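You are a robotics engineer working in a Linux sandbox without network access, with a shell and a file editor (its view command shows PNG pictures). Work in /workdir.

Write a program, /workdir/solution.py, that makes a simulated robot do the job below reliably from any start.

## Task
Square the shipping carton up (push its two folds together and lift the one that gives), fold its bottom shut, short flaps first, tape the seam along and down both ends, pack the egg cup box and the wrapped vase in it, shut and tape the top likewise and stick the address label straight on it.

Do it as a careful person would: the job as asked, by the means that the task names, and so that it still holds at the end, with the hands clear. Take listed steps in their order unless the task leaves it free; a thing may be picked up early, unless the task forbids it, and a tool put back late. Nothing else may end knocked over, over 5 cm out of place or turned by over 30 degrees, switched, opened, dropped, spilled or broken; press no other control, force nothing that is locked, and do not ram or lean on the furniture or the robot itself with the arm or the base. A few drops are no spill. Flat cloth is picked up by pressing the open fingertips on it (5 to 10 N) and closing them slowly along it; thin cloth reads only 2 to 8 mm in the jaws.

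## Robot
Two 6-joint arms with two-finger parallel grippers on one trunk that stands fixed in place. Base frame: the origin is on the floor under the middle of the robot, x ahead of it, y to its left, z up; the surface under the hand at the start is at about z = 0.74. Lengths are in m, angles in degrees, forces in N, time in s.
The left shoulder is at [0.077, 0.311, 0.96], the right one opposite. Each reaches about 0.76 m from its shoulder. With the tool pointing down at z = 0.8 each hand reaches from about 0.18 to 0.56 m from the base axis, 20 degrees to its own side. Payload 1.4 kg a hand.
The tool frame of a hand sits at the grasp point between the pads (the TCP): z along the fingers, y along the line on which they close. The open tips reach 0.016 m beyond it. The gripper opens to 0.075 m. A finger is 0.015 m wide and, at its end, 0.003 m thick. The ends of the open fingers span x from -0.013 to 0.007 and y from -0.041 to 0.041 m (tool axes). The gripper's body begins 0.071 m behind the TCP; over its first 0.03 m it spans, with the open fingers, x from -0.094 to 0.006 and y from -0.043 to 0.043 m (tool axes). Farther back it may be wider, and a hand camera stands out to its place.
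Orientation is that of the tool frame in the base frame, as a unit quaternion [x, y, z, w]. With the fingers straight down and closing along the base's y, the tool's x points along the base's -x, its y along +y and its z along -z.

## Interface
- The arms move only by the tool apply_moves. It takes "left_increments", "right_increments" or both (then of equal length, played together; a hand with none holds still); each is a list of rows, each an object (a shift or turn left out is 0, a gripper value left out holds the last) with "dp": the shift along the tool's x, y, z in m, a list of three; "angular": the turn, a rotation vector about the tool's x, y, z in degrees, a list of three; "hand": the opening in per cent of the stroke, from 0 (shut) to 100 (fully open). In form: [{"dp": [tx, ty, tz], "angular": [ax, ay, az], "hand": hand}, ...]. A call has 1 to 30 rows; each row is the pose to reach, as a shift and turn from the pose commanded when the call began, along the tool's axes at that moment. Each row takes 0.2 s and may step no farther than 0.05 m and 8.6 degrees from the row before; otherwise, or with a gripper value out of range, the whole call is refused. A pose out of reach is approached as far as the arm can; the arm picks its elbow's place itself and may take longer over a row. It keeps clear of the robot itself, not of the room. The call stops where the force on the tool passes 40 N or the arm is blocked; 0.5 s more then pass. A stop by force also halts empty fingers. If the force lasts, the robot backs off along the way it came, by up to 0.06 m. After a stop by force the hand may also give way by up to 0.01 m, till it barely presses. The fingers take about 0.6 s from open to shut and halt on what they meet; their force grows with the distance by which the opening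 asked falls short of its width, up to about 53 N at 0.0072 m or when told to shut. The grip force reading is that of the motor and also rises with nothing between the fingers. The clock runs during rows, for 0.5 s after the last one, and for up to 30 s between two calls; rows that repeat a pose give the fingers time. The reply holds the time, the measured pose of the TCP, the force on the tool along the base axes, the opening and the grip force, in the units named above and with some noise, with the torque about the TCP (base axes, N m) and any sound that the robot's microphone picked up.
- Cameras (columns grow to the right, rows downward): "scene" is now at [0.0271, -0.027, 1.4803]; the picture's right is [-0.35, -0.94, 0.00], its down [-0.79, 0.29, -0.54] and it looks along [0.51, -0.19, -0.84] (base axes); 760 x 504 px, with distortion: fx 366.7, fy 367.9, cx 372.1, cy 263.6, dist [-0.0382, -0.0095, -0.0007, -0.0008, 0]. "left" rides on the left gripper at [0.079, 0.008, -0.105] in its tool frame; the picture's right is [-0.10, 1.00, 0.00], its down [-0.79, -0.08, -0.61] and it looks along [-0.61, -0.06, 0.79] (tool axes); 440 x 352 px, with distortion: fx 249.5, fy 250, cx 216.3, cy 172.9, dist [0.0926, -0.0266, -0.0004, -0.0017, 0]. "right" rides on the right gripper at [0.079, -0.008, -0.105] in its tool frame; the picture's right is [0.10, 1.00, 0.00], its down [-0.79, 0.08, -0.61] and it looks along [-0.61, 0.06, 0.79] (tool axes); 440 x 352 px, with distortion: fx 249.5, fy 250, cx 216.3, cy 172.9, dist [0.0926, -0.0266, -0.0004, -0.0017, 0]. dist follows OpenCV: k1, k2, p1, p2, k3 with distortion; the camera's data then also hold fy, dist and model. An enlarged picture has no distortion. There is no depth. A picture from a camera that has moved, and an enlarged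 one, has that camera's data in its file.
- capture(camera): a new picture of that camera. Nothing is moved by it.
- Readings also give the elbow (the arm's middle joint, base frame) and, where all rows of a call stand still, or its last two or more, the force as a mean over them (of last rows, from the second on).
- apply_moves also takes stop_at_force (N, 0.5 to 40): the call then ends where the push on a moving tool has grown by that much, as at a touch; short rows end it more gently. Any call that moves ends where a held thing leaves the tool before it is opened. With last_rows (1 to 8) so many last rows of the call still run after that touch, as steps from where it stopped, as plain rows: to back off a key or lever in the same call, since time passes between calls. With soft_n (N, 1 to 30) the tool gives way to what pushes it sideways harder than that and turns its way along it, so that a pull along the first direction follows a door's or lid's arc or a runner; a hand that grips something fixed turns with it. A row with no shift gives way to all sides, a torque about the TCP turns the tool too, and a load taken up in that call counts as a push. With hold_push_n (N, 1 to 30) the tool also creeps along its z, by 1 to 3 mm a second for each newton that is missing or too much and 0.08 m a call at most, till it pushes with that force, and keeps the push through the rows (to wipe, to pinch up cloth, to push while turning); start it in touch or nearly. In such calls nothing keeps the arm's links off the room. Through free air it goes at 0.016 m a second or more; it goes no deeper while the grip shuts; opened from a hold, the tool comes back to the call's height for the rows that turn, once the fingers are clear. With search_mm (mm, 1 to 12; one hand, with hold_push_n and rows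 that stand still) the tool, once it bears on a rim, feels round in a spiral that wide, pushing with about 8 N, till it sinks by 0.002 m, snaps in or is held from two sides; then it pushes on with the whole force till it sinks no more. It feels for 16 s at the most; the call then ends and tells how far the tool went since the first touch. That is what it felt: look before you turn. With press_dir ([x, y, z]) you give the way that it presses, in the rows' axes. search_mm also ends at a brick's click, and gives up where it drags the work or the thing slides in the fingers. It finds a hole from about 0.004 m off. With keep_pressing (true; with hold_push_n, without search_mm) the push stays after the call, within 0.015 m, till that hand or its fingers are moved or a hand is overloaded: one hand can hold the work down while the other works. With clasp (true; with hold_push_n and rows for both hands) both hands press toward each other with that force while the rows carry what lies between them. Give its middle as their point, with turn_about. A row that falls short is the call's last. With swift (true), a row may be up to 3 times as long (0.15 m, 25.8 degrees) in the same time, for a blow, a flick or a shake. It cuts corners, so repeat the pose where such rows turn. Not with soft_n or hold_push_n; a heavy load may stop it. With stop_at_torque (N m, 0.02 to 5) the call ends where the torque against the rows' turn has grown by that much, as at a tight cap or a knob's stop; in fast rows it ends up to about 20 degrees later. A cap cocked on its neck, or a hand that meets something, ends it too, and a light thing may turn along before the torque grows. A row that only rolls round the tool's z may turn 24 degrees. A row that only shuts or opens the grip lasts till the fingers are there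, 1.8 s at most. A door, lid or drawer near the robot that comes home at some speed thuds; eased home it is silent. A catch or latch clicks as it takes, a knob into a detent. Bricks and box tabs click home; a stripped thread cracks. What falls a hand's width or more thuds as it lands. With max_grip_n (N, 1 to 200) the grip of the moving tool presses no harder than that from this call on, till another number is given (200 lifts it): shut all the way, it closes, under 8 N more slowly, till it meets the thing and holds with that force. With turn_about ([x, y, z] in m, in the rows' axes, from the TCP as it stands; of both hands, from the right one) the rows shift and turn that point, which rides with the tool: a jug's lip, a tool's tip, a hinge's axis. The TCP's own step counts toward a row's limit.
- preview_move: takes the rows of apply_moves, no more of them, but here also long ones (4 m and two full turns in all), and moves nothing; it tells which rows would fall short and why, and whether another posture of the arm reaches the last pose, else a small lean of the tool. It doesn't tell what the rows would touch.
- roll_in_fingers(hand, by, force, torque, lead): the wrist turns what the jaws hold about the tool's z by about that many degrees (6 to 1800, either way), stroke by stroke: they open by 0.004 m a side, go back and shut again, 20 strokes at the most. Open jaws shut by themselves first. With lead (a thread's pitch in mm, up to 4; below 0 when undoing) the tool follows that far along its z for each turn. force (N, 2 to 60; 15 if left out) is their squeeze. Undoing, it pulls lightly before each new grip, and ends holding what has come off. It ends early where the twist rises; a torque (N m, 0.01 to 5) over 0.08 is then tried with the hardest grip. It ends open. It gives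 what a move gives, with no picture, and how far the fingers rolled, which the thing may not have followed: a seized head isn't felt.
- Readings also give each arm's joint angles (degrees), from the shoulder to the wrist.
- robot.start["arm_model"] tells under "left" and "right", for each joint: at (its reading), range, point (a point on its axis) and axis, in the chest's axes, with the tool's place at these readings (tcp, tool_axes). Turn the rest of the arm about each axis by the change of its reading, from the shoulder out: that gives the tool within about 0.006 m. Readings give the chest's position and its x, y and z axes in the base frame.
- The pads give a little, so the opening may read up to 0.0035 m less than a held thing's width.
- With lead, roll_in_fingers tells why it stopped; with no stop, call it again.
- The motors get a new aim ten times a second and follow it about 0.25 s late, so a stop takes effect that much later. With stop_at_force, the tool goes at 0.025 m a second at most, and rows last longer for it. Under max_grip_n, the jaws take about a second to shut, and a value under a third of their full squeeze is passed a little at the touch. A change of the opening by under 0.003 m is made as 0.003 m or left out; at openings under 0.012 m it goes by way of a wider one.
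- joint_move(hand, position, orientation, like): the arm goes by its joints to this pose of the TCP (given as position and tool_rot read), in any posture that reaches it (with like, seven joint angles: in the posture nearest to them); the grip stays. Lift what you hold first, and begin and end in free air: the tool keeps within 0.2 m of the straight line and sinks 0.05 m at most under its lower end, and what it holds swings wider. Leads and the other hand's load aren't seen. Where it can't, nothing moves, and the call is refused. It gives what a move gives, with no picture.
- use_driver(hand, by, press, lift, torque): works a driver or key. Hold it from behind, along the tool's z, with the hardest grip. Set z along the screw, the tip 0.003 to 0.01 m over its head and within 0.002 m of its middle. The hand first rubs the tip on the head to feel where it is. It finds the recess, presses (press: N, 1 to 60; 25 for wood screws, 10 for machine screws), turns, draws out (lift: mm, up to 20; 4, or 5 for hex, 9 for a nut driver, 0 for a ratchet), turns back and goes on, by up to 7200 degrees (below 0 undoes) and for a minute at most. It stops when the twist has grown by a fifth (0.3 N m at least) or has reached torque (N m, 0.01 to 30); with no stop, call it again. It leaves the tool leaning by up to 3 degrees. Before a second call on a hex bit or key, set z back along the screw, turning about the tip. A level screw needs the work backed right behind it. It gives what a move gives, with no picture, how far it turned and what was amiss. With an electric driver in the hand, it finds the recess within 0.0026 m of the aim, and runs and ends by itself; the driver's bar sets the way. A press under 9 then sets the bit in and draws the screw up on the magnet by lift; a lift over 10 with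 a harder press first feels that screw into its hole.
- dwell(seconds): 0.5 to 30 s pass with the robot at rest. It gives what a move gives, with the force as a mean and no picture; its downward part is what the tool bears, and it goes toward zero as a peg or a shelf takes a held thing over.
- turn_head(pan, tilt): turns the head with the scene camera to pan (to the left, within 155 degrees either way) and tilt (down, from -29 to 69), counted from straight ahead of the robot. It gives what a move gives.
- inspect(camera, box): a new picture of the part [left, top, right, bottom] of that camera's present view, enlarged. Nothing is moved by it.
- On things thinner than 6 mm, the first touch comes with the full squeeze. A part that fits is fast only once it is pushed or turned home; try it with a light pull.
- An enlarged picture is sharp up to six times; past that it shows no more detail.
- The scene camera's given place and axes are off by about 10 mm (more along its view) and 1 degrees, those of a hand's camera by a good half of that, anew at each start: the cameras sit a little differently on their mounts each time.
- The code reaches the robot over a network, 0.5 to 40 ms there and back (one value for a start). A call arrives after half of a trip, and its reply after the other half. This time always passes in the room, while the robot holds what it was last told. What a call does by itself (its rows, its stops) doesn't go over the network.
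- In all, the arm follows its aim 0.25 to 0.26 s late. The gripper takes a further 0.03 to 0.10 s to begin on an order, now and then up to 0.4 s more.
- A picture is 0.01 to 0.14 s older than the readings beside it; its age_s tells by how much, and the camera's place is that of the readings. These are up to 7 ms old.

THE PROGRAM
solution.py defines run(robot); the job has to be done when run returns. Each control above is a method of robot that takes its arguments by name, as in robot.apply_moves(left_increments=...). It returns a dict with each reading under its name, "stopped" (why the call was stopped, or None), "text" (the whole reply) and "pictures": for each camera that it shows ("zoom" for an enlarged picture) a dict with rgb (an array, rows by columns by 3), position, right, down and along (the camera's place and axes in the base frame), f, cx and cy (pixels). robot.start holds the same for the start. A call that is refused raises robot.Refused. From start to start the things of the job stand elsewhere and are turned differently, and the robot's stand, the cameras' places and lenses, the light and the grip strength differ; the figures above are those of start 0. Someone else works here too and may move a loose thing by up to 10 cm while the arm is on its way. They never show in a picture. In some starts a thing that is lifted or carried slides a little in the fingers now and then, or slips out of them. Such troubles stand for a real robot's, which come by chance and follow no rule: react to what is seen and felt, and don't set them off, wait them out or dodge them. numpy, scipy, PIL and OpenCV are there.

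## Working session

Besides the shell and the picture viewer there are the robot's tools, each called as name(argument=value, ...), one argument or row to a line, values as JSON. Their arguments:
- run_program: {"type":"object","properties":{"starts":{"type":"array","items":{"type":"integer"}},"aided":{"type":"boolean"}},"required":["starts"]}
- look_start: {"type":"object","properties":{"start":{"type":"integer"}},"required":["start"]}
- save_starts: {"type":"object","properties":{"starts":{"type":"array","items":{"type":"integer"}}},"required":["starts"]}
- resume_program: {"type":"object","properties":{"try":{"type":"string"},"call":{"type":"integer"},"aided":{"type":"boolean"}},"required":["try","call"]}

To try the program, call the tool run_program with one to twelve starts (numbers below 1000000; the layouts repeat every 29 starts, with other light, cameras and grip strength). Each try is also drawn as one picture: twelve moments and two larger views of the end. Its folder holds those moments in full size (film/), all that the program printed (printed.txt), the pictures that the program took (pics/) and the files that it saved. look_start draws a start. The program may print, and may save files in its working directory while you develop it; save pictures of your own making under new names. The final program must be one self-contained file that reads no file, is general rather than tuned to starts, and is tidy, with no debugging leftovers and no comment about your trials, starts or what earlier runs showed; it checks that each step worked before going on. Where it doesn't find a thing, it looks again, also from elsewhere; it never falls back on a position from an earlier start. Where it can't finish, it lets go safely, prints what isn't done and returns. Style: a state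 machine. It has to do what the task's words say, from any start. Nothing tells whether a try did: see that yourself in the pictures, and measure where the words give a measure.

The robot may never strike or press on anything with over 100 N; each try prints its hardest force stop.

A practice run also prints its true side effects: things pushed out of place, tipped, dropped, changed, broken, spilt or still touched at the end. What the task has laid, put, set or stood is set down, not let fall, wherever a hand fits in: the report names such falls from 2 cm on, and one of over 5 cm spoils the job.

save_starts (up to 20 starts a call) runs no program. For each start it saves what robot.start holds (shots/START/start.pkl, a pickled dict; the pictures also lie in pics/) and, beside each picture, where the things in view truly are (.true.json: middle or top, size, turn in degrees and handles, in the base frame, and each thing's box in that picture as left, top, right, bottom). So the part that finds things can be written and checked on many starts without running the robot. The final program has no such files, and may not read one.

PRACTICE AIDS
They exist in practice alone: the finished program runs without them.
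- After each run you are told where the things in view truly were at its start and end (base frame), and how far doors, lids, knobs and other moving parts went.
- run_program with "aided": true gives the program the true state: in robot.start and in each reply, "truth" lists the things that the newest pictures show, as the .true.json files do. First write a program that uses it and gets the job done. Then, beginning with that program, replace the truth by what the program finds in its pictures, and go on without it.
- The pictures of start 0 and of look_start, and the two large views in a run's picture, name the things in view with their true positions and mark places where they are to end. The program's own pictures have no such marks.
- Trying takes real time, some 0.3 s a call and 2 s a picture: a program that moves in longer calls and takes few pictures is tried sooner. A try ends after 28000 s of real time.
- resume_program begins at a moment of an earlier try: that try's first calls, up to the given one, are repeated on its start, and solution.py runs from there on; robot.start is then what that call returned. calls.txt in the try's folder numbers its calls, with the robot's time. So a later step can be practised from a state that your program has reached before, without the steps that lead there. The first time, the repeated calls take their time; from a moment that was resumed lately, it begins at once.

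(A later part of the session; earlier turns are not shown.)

```bash
cd /workdir; wc -l dev/src/*.py; cat dev/src/70_tape.py
```

```text
   103 dev/src/10_geometry.py
   202 dev/src/20_arm.py
   229 dev/src/30_rig.py
   166 dev/src/40_vision.py
   171 dev/src/45_things.py
   351 dev/src/48_eyes.py
   183 dev/src/50_wares.py
   178 dev/src/55_square.py
   130 dev/src/60_flaps.py
   326 dev/src/70_tape.py
    83 dev/src/80_label.py
   380 dev/src/90_job.py
  2502 total
# ------------------------------------------------------------------------------- skills: taping

def lower_tip(width):
    return np.array([0, -width / 2, 0.016])


def at_handle(gun, tilt):
    """The open hand across the gun's handle, its lower fingertip down by the table."""
    point = gun.at(HeldGun.OUT, 0.016 + 0.014 * sin(tilt), 0.013 - 0.014 * cos(tilt))
    return Goal(point, frame(sin(tilt) * gun.ey - cos(tilt) * Z, x=-gun.ex), OPEN, at=lower_tip(OPEN))


def handle_tilt(arm, gun, room=5):
    """The least tilt at which the hand reaches the handle, or None.

    Up to 35 degrees, the handle turns flat in the jaws when it is lifted.
    """
    for tilt in range(31, 36):
        goal = at_handle(gun, tilt)
        if arm.room(goal.point, goal.axes, goal.at) >= room:
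            return tilt
    return None


def pull_within_reach(arm, gun):
    """The shift and turn of the gun that bring its handle within reach."""
    way = unit((arm.base - gun.point) * (1, 1, 0))
    for far in np.arange(0.02, 0.075, 0.01):
        turn = np.clip(wrap(yaw_of(way) + 85 - gun.yaw), -280 * far, 0)
        if handle_tilt(arm, Gun(*(gun.point + far * way)[:2], gun.yaw + turn), room=20):
            break
    return far * way, turn


def check_gun(eyes, gun):
    """Make sure, with the camera of the hand above it, that the gun still lies there."""
    seen = eyes.measure_gun(gun, eyes.picture(eyes.rig.right))
    if not seen or not seen.near(gun, 0.025, 10):
        raise GunMoved("the tape gun is no longer there")


def drag_gun(rig, eyes, gun, far, turning=False):
    """Press a fingertip on the roll and draw the gun nearer.

    The finger lies aslant behind the roll's knob, or the stroke does, so that it cannot slip far.
    Pressed on the rim by the handle instead, the gun turns clockwise as it comes.
    """
    arm, outward = rig.right, yaw_of(gun.point - rig.right.base)

    def beside_knob(slant, pitch, past):
        spot = gun.at(0.042, 0.008) if turning else Placed(*gun.point[:2], outward + slant).at(past, -0.024)
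        return Goal(spot + Gun.TOP * Z, aim(outward + slant, pitch, 90), at=TIP)

    poses = sorted(itertools.product(range(0, 46, 5), range(20, 39, 3)), key=lambda pose: -pose[0] - pose[1])
    goal = arm.first_in_reach([beside_knob(*pose, past) for past in (0.011, 0.005, 0) for pose in poses], room=2)
    hand = yaw_of(goal.axes[:, 2])
    way = -heading(outward if turning else min(outward, hand - 40))
    seat = 0.011 * (way if turning else heading(hand + 90))

    def tip(shift, up=0.0, press=0.0, pull=0.0):
        return {arm: Goal(goal.point + shift + up * (Z - heading(outward) / 2), goal.axes, 0,
                          pull * way - press * Z, TIP)}

    rig.fly(tip(0, 0.08))
    check_gun(eyes, gun)
    rig.move(tip(0, 0.015))
    rig.settle(arm)
    rig.move(tip(0), tip(0, 0, 3), speed=0.04)
    end = seat + far * way
    rig.move(tip(seat, 0, 5.5, 2), tip(seat + 0.1 * far * way, 0, 6, 3.5), tip(end, 0, 6, 3.5),
             tip(end + 0.005 * way, 0, 3), speed=0.04)
    rig.move(tip(end), tip(end, 0.08), speed=0.08)
    rig.rest(arm)


def nudge_gun(rig, eyes, gun, spot, shift):
    """Push the gun with a fingertip at this spot of its side."""
    arm, way = rig.right, unit(shift)
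    outward = yaw_of(spot - arm.base)
    goal = arm.first_in_reach([Goal(spot + part * shift + 0.032 * Z, aim(outward, pitch, 90), at=TIP)
                               for part in (1, 0.8, 0.6, 0.4) for pitch in range(50, 24, -5)], room=4)

    def tip(point, up=0.032, push=0.0):
        return {arm: Goal(at_height(point, TABLE + up), goal.axes, 0, push * way, TIP)}

    rig.fly(tip(spot - 0.04 * way, 0.13))
    check_gun(eyes, gun)
    rig.move(tip(spot - 0.018 * way))
    rig.settle(arm)
    rig.move(tip(spot), tip(spot + 0.005 * way, push=1.5), tip(goal.point, push=1.5), speed=0.04)
    rig.move(tip(goal.point - 0.02 * way), tip(goal.point - 0.04 * way, 0.13), speed=0.08)
    rig.rest(arm)


def leave_handle(rig, gun):
    arm = rig.right
    point = np.maximum(arm.at(lower_tip(0.04)), (-1, -1, TABLE + 0.004))
    rig.move(*[{arm: Goal(point, width=width, at=lower_tip(width))} for width in (0.045, 0.055, 0.065, OPEN)],
             speed=0.03, max_grip_n=200)
    rig.move(*[{arm: Goal(arm.aimed() - back * gun.ey + up * Z)}
               for back, up in ((0.02, 0.012), (0.05, 0.085), (0.13, 0.18))], speed=0.1)
    rig.rest(arm)


def lift_gun(rig, eyes, gun, tilt):
    arm, goal = rig.right, at_handle(gun, tilt)

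    def short_of(back, up):
        return {arm: Goal(goal.point - back * gun.ey + up * Z, goal.axes, OPEN, at=goal.at)}

    rig.fly({arm: Goal([0.5, -0.38, 0.98], aim(0, 45), OPEN)}, short_of(0.055, 0.09))
    check_gun(eyes, gun)
    rig.move(short_of(0.025, 0.022), speed=0.1)
    rig.settle(arm)
    rig.track(short_of(0.02, 0.004), short_of(0.01, 0.001), short_of(0, 0), tries=2, within=0.003, speed=0.04)
    rig.move(*[{arm: Goal(goal.point, width=width, push=-3 * Z, at=lower_tip(width))}
               for width in (0.066, 0.057, 0.048, 0.042)], speed=0.02)
    rig.jaws(arm, 0)
    if not 0.016 < arm.width < 0.048:
        leave_handle(rig, gun)
        raise Trouble("the fingers missed the tape gun's handle")
    start = arm.aimed()
    arm.relax()
    arm.carry(3.7, np.array([0.085, -0.018, 0.005]), Goal([0.46, -0.27, 1.15], aim(42, 0)))
    rig.go(arm, start + 0.07 * Z - 0.025 * gun.ey, speed=0.06)
    if arm.width > 0.03:
        rig.go(arm, start + 0.004 * Z, speed=0.04)
        arm.carry()
        leave_handle(rig, gun)
        raise Trouble("the tape gun's handle does not turn flat in the jaws")
    rig.go(arm, start + 0.15 * Z - 0.07 * gun.ey, speed=0.08)
    rig.rest(arm)


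def on_edge(held, place, tilt, angle):
    """The pose of the hand, tilted by `tilt`, when the gun stands by `angle` on the edge of its roll."""
    handle = held.axes.T @ -held.origin + (0, Gun.RADIUS, Gun.MIDDLE)
    return (place.at(0, -Gun.RADIUS) + rot(place.ex, angle) @ rot(Z, place.yaw) @ handle,
            rot(place.ex, tilt) @ rot(Z, place.yaw) @ held.axes.T)


def laying_tilt(arm, held, place):
    """The least tilt at which the hand can lay the gun here and open, or None."""
    for tilt in range(31, 47, 3):
        point, axes = on_edge(held, place, tilt, 0)
        if arm.room(point + 0.02 * place.ey, axes) >= 6:
            return tilt
    return None


def lay_gun(rig, held, place, tilt):
    """Stand the gun on the edge of its roll, let it sink onto its side and let go."""
    arm = rig.right

    def tilted(angle, up=0.0, back=0.0, **more):
        point, axes = on_edge(held, place, tilt, angle)
        point[2] = max(point[2], TABLE + Gun.MIDDLE - 0.004)
        return {arm: Goal(point - back * place.ey + up * Z, axes, **more)}

    rig.relax()
    rig.fly({arm: Goal([0.45, -0.3, 1.08], aim(30, 0))}, tilted(tilt, 0.1, 0.03))
    rig.settle(arm)
    rig.move(tilted(tilt, 0.035), speed=0.06)
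    rig.settle(arm)
    rig.move(tilted(tilt, 0.012), speed=0.03)
    arm.carry()
    arm.relax()
    rig.move(tilted(tilt, 0.005, push=Z), speed=0.03)
    rig.jaws(arm, 0, force=6)
    rig.move(tilted(tilt / 2, push=0.5 * Z), tilted(0), speed=0.03)
    leave_handle(rig, place)


class Taping:
    """Rolls tape up the carton's far end, along the seam and down the near end, feeling for the edges.

    The left hand holds the long flaps down, first ahead of the roller and then behind it.
    Each stage goes on from where the roller is, so that it can be taken up again after a stop.
    """

    RADIUS, START = 0.0125, -0.048

    def __init__(self, rig, box, held):
        self.rig, self.box, self.held = rig, box, held
        self.holding, self.top, self.whole = 0, None, True

    def roller(self, along, up, lean=0, ahead=0.0, down=0.0):
        """The roller's axle along the seam and above it, the gun leaning ahead and pushing.

        Down the near end the hand also pitches, which keeps the wrist off its stop.
        """
        box, more = self.box, np.clip(self.held.values[2] - 2, 0, 7)
        pitch = np.interp(up, (-0.075, -0.02, 0.005), (6 + more, more, 0)) * (along < 0)
        return {self.rig.right: Goal(box.at(along, 0, box.high + 0.001 + up),
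                                     aim(box.yaw + 90, pitch, -lean) @ self.held.swing.T,
                                     push=-ahead * box.ex - down * Z, at=self.held.roller)}

    def where(self):
        offset = self.rig.right.at(self.held.roller) - self.box.at(up=self.box.high + 0.001)
        return offset @ self.box.ex, offset[2]

    def roll(self, *legs, speed=0.03):
        self.rig.track(*legs, speed=speed, turn=20, bearing=True)

    def lay(self, pose, steps, rips):
        """Roll through the steps after the first, and over all again if too little tape is heard to unroll."""
        self.rig.heard("rip")
        for way in (steps[1:], [*steps[::-1], *steps[1:]]):
            self.roll(*[pose(step) for step in way], speed=0.04)
            rips -= self.rig.heard("rip")
            if rips <= 0:
                return True
        return False

    def hold(self, along, across, axes, width, force):
        rig, arm, point = self.rig, self.rig.left, self.box.at(along, across, self.box.high + 0.003)
        rig.go(arm, point + 0.075 * Z, axes, width, at=TIP)
        rig.track({arm: Goal(point + 0.04 * Z, at=TIP)})
        rig.settle(arm)
        self.holding = force
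        rig.move({arm: Goal(point + 0.015 * Z, at=TIP)}, {arm: Goal(point, push=-force * Z, at=TIP)}, speed=0.04)

    def braced(self, force):
        """The left hand holding the carton down and pushing it along the seam, against the roller."""
        return {self.rig.left: Goal(push=force * self.box.ex - self.holding * Z, at=TIP)}

    def hold_again(self):
        self.holding = min(self.holding, 9)
        self.rig.move(self.braced(0))

    def unhold(self):
        arm, self.holding = self.rig.left, 0
        self.rig.move({arm: Goal(at=TIP)}, {arm: Goal(arm.aimed() + 0.04 * Z)})
        arm.relax()

    def approach(self):
        self.hold(-0.05, 0, aim(self.box.yaw, 56), 0.045, 14)
        self.rig.move(self.roller(0.152, 0.01), by_joints=True)
        self.rig.settle(self.rig.right)

    def find_the_end(self):
        rig, wall = self.rig, LONG / 2 + 0.003 + self.RADIUS
        rig.track(self.roller(wall + 0.03, self.START), speed=0.08)
        rig.settle(rig.right)
        rig.move(self.roller(wall, self.START), self.roller(wall, self.START, 0, 4) | self.braced(2), speed=0.03)
        self.roll(self.roller(self.where()[0], self.START, 0, 5.5))
        if abs(self.where()[0] - wall) > 0.025:
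            raise Trouble("the roller does not find the carton's end")

    def up_the_end(self):
        wall, start = self.where()
        for up in (up for up in (-0.036, -0.024, *np.arange(-0.012, 0.05, 0.005)) if up > start):
            self.roll(self.roller(wall, up, 0, 5.5 if up < -0.01 else 4.5))
            if self.where()[0] < wall - 0.008:
                break
        along, up = wall - 0.033, max(self.where()[1], self.RADIUS)
        self.rig.right.relax()
        self.rig.move(self.roller(along, up) | self.braced(0), speed=0.05)
        self.rig.settle(self.rig.right, within=0.006)
        self.rig.move(self.roller(along, up, 0, 0, 3), self.roller(along, up, 0, 0, 7), speed=0.03)

    def along_the_seam(self):
        def pose(along):
            return self.roller(along, up, np.interp(along, (-0.083, 0.015), (50, 0)), 0, 7)

        box, (start, up) = self.box, self.where()
        if start > 0.04:
            self.whole &= self.lay(pose, (start + 0.008, 0.06, 0.037, 0.015), 1)
        self.unhold()
        self.rig.go(self.rig.left, box.at(0, 0.18, box.high + 0.06), aim(box.yaw - 40, 48), 0, at=TIP)
        if start > -0.05:
            self.whole &= self.lay(pose, (0.03, -0.01, -0.035, -0.06, -0.083), 3)
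        self.hold(0.035, 0.02, aim(box.yaw - 49, 49), 0, 9.5)

    def over_the_edge(self):
        rig = self.rig
        edge, top = self.where()
        rig.move(self.roller(edge, top, 55, 0, 4))
        for along in np.arange(edge - 0.006, -0.16, -0.006):
            self.roll(self.roller(along, top, 55, 0, 4))
            if self.where()[1] < top - 0.009:
                break
        along = self.where()[0] - 0.003
        rig.move(self.roller(along, top - 0.02, 55, 0, 2), self.roller(along, top - 0.028, 55, -1, 1),
                 self.roller(along, top - 0.028, 55, -4.5) | self.braced(-2.5), speed=0.03)
        if self.where()[1] > top - 0.02:
            raise Trouble("the roller does not get over the carton's edge")
        self.top = top - self.RADIUS

    def down_the_end(self):
        def pose(depth):
            return self.roller(along, self.top - depth, 56, -7)

        along = self.where()[0]
        self.rig.heard("snap")
        self.rig.move(pose(0.012) | self.braced(-3), speed=0.03)
        self.lay(pose, (0.008, 0.018, 0.03, 0.044), 1)
        for depth in (0.052, 0.059, 0.066):
            self.roll(pose(depth))
            if self.rig.sounds["snap"]:
                break

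    def cut(self):
        """Lean the gun back till its blade takes the tape."""
        rig, (along, up) = self.rig, self.where()
        rig.move(self.roller(along, up, 54, -5) | self.braced(-2.5))
        for lean in (50, 44, 38) if rig.heard("snap") else (50, 44, 38, 32, 26):
            self.roll(self.roller(along, up, lean, -5))
            if rig.heard("snap"):
                break

    def lift_off(self):
        """Take the gun off the carton, then the left hand, and carry the gun over it to its rest."""
        rig, (along, up) = self.rig, self.where()
        point = rig.right.at(self.held.roller)
        off = 0.04 * np.sign(along) * self.box.ex + 0.01 * Z if up < 0 else 0.04 * Z
        rig.right.relax()
        rig.move({rig.right: Goal(point, at=self.held.roller)} | self.braced(0),
                 {rig.right: Goal(point + off, at=self.held.roller)}, speed=0.04)
        self.unhold()
        rig.go(rig.left, rig.left.aimed() + 0.15 * Y + 0.04 * Z)
        rig.rest(rig.left)
        if along < 0:
            rig.move(self.roller(self.where()[0], 0.07, 20), speed=0.1)
        rig.rest(rig.right)
```

```bash
cd /workdir; cat dev/src/90_job.py; cat dev/drag.py
```

```text
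# ----------------------------------------------------------------------------- the state machine

class State(enum.Enum):
    SURVEY = "find the things"
    CLEAR = "move the wares out of the way"
    DRAW_IN = "draw the flat carton into place"
    OPEN_UP = "push the carton open"
    SQUARE = "square the carton"
    STAND_UP = "stand the carton up"
    FOLD_SHORT = "fold the short flaps"
    FOLD_LONG = "fold the long flaps"
    TAKE_GUN = "take the tape gun"
    SET_GUN = "set the tape gun on the carton"
    TAPE_UP = "tape up the far end"
    TAPE_ALONG = "tape along the seam"
    TAPE_OVER = "tape over the near edge"
    TAPE_DOWN = "tape down the near end"
    CUT_TAPE = "cut the tape"
    CHECK_TAPE = "check the taped seam"
    LAY_GUN = "lay the tape gun down"
    TURN_OVER = "turn the carton over"
    FETCH = "pick up a ware"
    PACK = "pack a ware"
    TAKE_LABEL = "take the label"
    STICK_LABEL = "lay the label on the carton"
    RUB_LABEL = "press the label down"
    TIDY = "put the tape gun back"
    DONE = "finish"


class Step(enum.Enum):
    SQUARE = "squaring the carton up"
    BOTTOM = "shutting and taping its bottom"
    PACK = "packing the wares"
    TOP = "shutting and taping its top"
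    LABEL = "sticking the label on straight"
    TIDY = "putting the tape gun back"


class Job:
    """One method for each state: it looks, acts, checks the outcome and names the next state.

    The states from FOLD_SHORT to LAY_GUN are run twice, for the bottom and for the top.
    """

    VISITS = 8
    TIED_BY_TAPE = (State.TAPE_UP, State.TAPE_ALONG, State.TAPE_OVER, State.TAPE_DOWN, State.CUT_TAPE)
    AFTER_TROUBLE = {State.OPEN_UP: State.SQUARE, **dict.fromkeys(TIED_BY_TAPE, State.TAKE_GUN)}
    PARKING = ((0.31, 0.58, 40), (0.42, 0.49, 40))
    TAPING_PLACE = Placed(0.445, -0.005, -24)

    def __init__(self, robot):
        self.rig = Rig(robot)
        self.eyes = Eyes(self.rig)
        self.state, self.visits, self.bottom_up = State.SURVEY, collections.Counter(), True
        self.to_do, self.parked, self.unpacked = list(Step), {}, []
        self.tube = self.box = self.grasp = self.taping = self.label_roll = None
        self.gun = self.gun_home = self.held = self.feeder_edge = self.trouble = None

    def tries(self):
        return self.visits[self.state, self.bottom_up]

    def step(self):
        self.visits[self.state, self.bottom_up] += 1
        try:
            self.state, self.trouble = getattr(self, self.state.name.lower())(), None
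        except Trouble as trouble:
            self.trouble = trouble
            print(f"Trouble while trying to {self.state.value}: {trouble}.")
            for _ in range(3):
                with contextlib.suppress(Trouble):
                    self.recover()
                    break

    def recover(self):
        """Get ready to try the state again; while tape ties the gun to the carton, stay on it."""
        self.rig.ease()
        if self.state in self.TIED_BY_TAPE and self.rig.right.weight:
            self.taping.hold_again()
            return
        self.state = self.AFTER_TROUBLE.get(self.state, self.state)
        self.rig.withdraw()

    def give_up(self):
        """Lay down what the hands carry and bring them clear."""
        rig = self.rig
        print(f"Could not {self.state.value}.")
        with contextlib.suppress(Trouble):
            if self.state in self.TIED_BY_TAPE:
                self.taping.lift_off()
            self.put_gun_down(homeward=True)
        with contextlib.suppress(Trouble):
            if rig.left.weight:
                set_down(rig, self.grasp, self.parking_for(self.grasp.ware))
        with contextlib.suppress(Trouble):
            rig.ease()
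            rig.withdraw()

    # Making room and squaring up

    def survey(self):
        rig, eyes = self.rig, self.eyes
        rig.aside()
        if not calibrate(rig, eyes, eyes.find_flat()) and self.tries() < 2:
            return State.SURVEY
        rig.aside()
        self.tube = eyes.find_flat()
        eyes.note_backdrop(self.tube)
        self.gun_home = eyes.find_gun()
        self.feeder_edge = eyes.find_label().feeder_corners()[:, 1].max()
        return State.CLEAR

    def parking_for(self, ware):
        return Item(ware, *self.PARKING[[*self.parked, ware].index(ware)])

    def pick_up(self, item):
        """Lift the item; if it lies too awkwardly for that, only slide it nearer and say no."""
        self.grasp = take_hold(self.rig, self.eyes, item)
        if self.grasp.firm:
            lift(self.rig, self.grasp)
        else:
            draw_nearer(self.rig)
        return self.grasp.firm

    def clear(self):
        rig, eyes = self.rig, self.eyes
        if not rig.left.weight:
            items = [seek(rig, eyes, ware) for ware in (EGG_BOX, VASE) if ware not in self.parked]
            if not self.pick_up(min(items, key=lambda item: norm(item.point - rig.left.base))):
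                return State.CLEAR
        place = self.parking_for(self.grasp.ware)
        set_down(rig, self.grasp, place)
        seen = eyes.item_under(rig.left, place) or seek(rig, eyes, place.ware)
        if norm(seen.point - place.point) > 0.03:
            raise Trouble(f"the {place.ware.name} is not where it was laid")
        self.parked[place.ware] = seen
        if len(self.parked) < 2:
            return State.CLEAR
        rig.rest()
        return State.DRAW_IN

    def draw_in(self):
        to = np.array([0.42, max(0.08, self.feeder_edge + 0.26), TABLE])
        for _ in range(8):
            self.tube = flat = self.eyes.find_flat()
            turn, far = wrap(-90 - flat.yaw), norm(to - flat.centre)
            if abs(turn) < 4 and far < 0.015:
                return State.OPEN_UP
            drag_flat(self.rig, flat, to, 0 if far > 0.04 and abs(turn) > 25 else np.clip(turn, -45, 45))
        return State.DRAW_IN

    def open_up(self):
        flat = self.tube
        self.tube = Tube(*flat.at(-0.014)[:2], flat.yaw, 55)
        pop_open(self.rig, flat, (0.008, 0.007, 0.009)[(self.tries() - 1) % 3])
        return State.SQUARE

    def square(self):
        rig, eyes = self.rig, self.eyes
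        self.tube = eyes.find_tube(self.tube)
        if self.tube.angle > 80:
            return State.STAND_UP
        if self.tube.angle < 25:
            return State.DRAW_IN
        to = Tube(self.tube.point[0], max(0.125, self.feeder_edge + 0.29), -90, self.tube.angle)
        if self.tube.point[1] > to.point[1] + 0.03:
            shove(rig, self.tube, to)
            self.tube = eyes.find_tube(to)
        set_square(rig, self.tube, 25)
        self.tube = Tube(*self.tube.at(-0.012)[:2], self.tube.yaw, 88)
        return State.SQUARE

    def stand_up(self):
        rig, eyes = self.rig, self.eyes
        self.box = Box(0.4, 0, -90, Box.ON_FLAPS, self.tube.angle - 90)
        if self.tries() == 1 or not eyes.measure_box(self.box):
            self.tube = eyes.find_tube(self.tube)
            stand_up(rig, self.tube, self.box)
        self.box = eyes.find_box(self.box)
        self.to_do.remove(Step.SQUARE)
        return State.FOLD_SHORT

    # Shutting and taping

    def bring(self, place, slide, *more):
        """Slide the standing carton to this place, unless it is there."""
        for _ in range(3):
            self.box = self.eyes.find_box(self.box)
            if self.box.near(place, 0.018, 5):
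                return
            before, self.box = self.box, self.box.changed(place)
            slide(self.rig, before, place, *more)
        self.box = self.eyes.find_box(self.box)

    def fold_short(self):
        self.bring(Placed(0.412, 0.005, -90), swivel)
        reached = fold_short_flaps(self.rig, self.box, 15)
        self.box = self.box.changed(flaps=(90, 90, 0, 0))
        return State.FOLD_LONG if reached > 125 else State.FOLD_SHORT

    def fold_long(self):
        if self.box.flaps[3] < 25:
            self.bring(self.TAPING_PLACE, swivel)
        else:
            self.bring(self.TAPING_PLACE, swing, 3)
        self.box = self.box.changed(flaps=(90, 90, 30, 30))
        short = fold_long_flaps(self.rig, self.box, 10)
        self.box = self.eyes.find_box(self.box.changed(flaps=(90, 90, 53, 53)))
        return State.TAKE_GUN if short < 0.02 and min(self.box.flaps[2:]) > 35 else State.FOLD_LONG

    def look_at_gun(self):
        """Find the lying gun; where someone else has moved it, its home moves along."""
        self.rig.aside(self.rig.right)
        before, self.gun, home = self.gun, self.eyes.find_gun(), self.gun_home
        if isinstance(self.trouble, GunMoved):
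            self.gun_home = Gun(*(home.point + self.gun.point - before.point)[:2],
                                home.yaw + self.gun.yaw - before.yaw)
        self.rig.rest(self.rig.right)

    def take_gun(self):
        rig = self.rig
        if not rig.right.weight:
            self.look_at_gun()
            tilt = handle_tilt(rig.right, self.gun)
            if not tilt:
                drag_gun(rig, self.eyes, self.gun, *pull_within_reach(rig.right, self.gun))
                return State.TAKE_GUN
            self.held = HeldGun()
            lift_gun(rig, self.eyes, self.gun, tilt)
        self.held = self.eyes.gun_in_hand(rig.right, self.held) or self.held
        if not -11 < self.held.values[2] < 9 and self.tries() < self.VISITS - 1:
            self.put_gun_down()
            return State.TAKE_GUN
        return State.SET_GUN

    def put_gun_down(self, homeward=False):
        """Lay the gun where it was taken, or as near to its home as the hand can lay it."""
        arm = self.rig.right
        if arm.weight:
            self.held = self.eyes.gun_in_hand(arm, self.held) or self.held
            way = unit((arm.base - self.gun.point) * (1, 1, 0))
            places = [self.gun.toward(self.gun_home, part / 5) for part in range(5, 0, -1) if homeward]
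            places += [Gun(*(self.gun.point + far * way)[:2], self.gun.yaw) for far in np.arange(0, 0.1, 0.01)]
            place = next((place for place in places if laying_tilt(arm, self.held, place)), places[-1])
            lay_gun(self.rig, self.held, place, laying_tilt(arm, self.held, place) or 46)

    def set_gun(self):
        rig, eyes = self.rig, self.eyes
        if not rig.right.weight:
            return State.TAKE_GUN
        self.box = eyes.find_box(self.box)
        if not self.box.near(self.TAPING_PLACE, 0.028, 8) and self.tries() < 4:
            self.put_gun_down()
            self.bring(self.TAPING_PLACE, swing, 3)
            return State.TAKE_GUN
        self.taping = Taping(rig, self.box, self.held)
        self.taping.approach()
        self.held = self.taping.held = eyes.gun_in_hand(rig.right, self.held) or self.held
        self.taping.find_the_end()
        return State.TAPE_UP

    def tape_up(self):
        self.taping.up_the_end()
        return State.TAPE_ALONG

    def tape_along(self):
        self.taping.along_the_seam()
        return State.TAPE_OVER

    def tape_over(self):
        self.taping.over_the_edge()
        return State.TAPE_DOWN

    def tape_down(self):
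        self.taping.down_the_end()
        return State.CUT_TAPE

    def cut_tape(self):
        if not self.trouble:
            self.taping.cut()
        return State.CHECK_TAPE

    def check_tape(self):
        if not self.trouble:
            self.taping.lift_off()
        self.box = self.eyes.find_box(self.box.changed(flaps=(90, 90, 75, 75)))
        depth, enough = self.eyes.tape_depth(self.box), 0.05 if self.tries() == 1 else 0.032
        if min(self.box.flaps[2:]) < 72 or not self.taping.whole or depth < enough:
            return State.SET_GUN
        self.box = self.box.changed(flaps=(90, 90, 90, 90))
        self.to_do.remove(Step.BOTTOM if self.bottom_up else Step.TOP)
        return State.LAY_GUN

    def lay_gun(self):
        self.put_gun_down(homeward=not self.bottom_up)
        return State.TURN_OVER if self.bottom_up else State.TAKE_LABEL

    # Packing and finishing

    def turn_over(self):
        self.box = self.eyes.find_box(self.box)
        if self.eyes.stands_open(self.box):
            self.box, self.bottom_up = Box(*self.box.point[:2], self.box.yaw, Box.ON_BOTTOM), False
            return State.FETCH
        self.bring(Placed(0.43, 0.14, 20), swing, 3)
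        turn_over(self.rig, self.box)
        return State.TURN_OVER

    def fetch(self):
        rig, eyes = self.rig, self.eyes
        rig.rest(rig.left)
        self.box = eyes.find_box(self.box)
        self.unpacked = [ware for ware in self.parked if not eyes.shows_inside(ware, self.box)]
        if not self.unpacked:
            self.to_do.remove(Step.PACK)
            return State.FOLD_SHORT
        ware = self.unpacked[-1]
        item, self.parked[ware] = self.parked[ware] or seek(rig, eyes, ware), None
        return State.PACK if self.pick_up(item) else State.FETCH

    def pack(self):
        if self.rig.left.weight:
            self.box = self.eyes.find_box(self.box)
            lay_in(self.rig, self.grasp, self.box, -1 if len(self.unpacked) > 1 else 1)
        return State.FETCH

    def take_label(self):
        rig, eyes = self.rig, self.eyes
        self.bring(Placed(0.45, 0.02, 22), swing, 4.5)
        rig.aside(rig.right)
        label = eyes.find_label()
        rig.rest(rig.right)
        if norm(label.point - self.box.point) < 0.15:
            return State.RUB_LABEL
        self.label_roll = peel_label(rig, eyes, label)
        return State.STICK_LABEL

    def label_place(self):
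        return Label(*self.box.at(0, -0.017)[:2], self.box.yaw, self.box.high + 0.001)

    def stick_label(self):
        rig = self.rig
        rig.fly({rig.right: Goal([0.3, 0.02, 1.04], aim(70, 0, self.label_roll), at=TIP)})
        held = self.eyes.label_in_hand(rig.right, self.label_roll)
        if held:
            lay_label(rig, self.label_place(), held)
        rig.rest()
        return State.RUB_LABEL

    def rub_label(self):
        rig, eyes = self.rig, self.eyes
        self.box = eyes.find_box(self.box)
        label = eyes.measure_label(self.label_place())
        if not label:
            return State.TAKE_LABEL
        for along in (0.04, 0, -0.04):
            press_on(rig, label, along)
            let_up(rig)
        rig.rest(rig.left)
        if abs(wrap(label.yaw - self.box.yaw, 180)) < 8:
            self.to_do.remove(Step.LABEL)
        return State.TIDY

    def tidy(self):
        self.look_at_gun()
        gun, home = self.gun, self.gun_home
        if norm(gun.centre - home.centre) < 0.03 and abs(wrap(gun.yaw - home.yaw)) < 20:
            self.to_do.remove(Step.TIDY)
            return State.DONE
        drag_gun(self.rig, self.eyes, gun, home.point - gun.point, wrap(home.yaw - gun.yaw))
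        return State.TIDY


def run(robot):
    job = Job(robot)
    while job.state is not State.DONE and job.tries() < Job.VISITS:
        job.step()
    if job.state is not State.DONE:
        job.give_up()
    print(f"Not done: {', '.join(step.value for step in job.to_do)}." if job.to_do else "The job is done.")
job.step(); arm=rig.right
def show(tag): t=T['red tape gun']; print(tag,t['centre'],t['yaw'],t['tilt'])
def do(tag,f,*a):
    n=px.n; g=job.gun
    try: f(rig,eyes,g,*a)
    except Trouble as e: print(str(e)[:80]); rig.ease(); rig.withdraw()
    job.look_at_gun(); print(n,tag,'got',((job.gun.at(0.019,0.009)-g.at(0.019,0.009))[:2]*1000).round(),round(job.gun.yaw-g.yaw))
job.look_at_gun(); show('home'); home=job.gun_home
for _ in range(5):
    if handle_tilt(rig.right,job.gun): break
    shift,turn=pull_within_reach(rig.right,job.gun); far=min(norm(shift),0.055); g=job.gun
    turning=wrap(g.yaw-yaw_of(g.point-arm.base))>-72 and norm((g.point-arm.base)[:2])<0.68
    do(f'pull {far*1000:.0f} {turning}',drag_gun,0.035 if turning else far,turning)
show('near')
for _ in range(4):
    gun=job.gun; turn=wrap(home.yaw-gun.yaw); shift=home.centre-gun.centre
    if norm(shift)<0.025 and abs(turn)<15: break
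    if turn>12: do(f'handle {turn:.0f}',nudge_gun,gun.at(0.13,0.016),np.radians(turn)*0.125*gun.ey)
    else:
        way=unit(shift); side=(gun.at(0.017,0.009)-gun.point)@np.cross(way,Z)+np.clip(turn/1500,-0.02,0.004)
        do(f'roll {(shift[:2]*1000).round()} {turn:.0f}',nudge_gun,gun.point+side*np.cross(way,Z)-np.sqrt(Gun.RADIUS**2-side**2)*way,min(norm(shift),0.07)*way)
show('back'); px.turn_head(pan=150,tilt=-20); px.capture(camera='scene')
```

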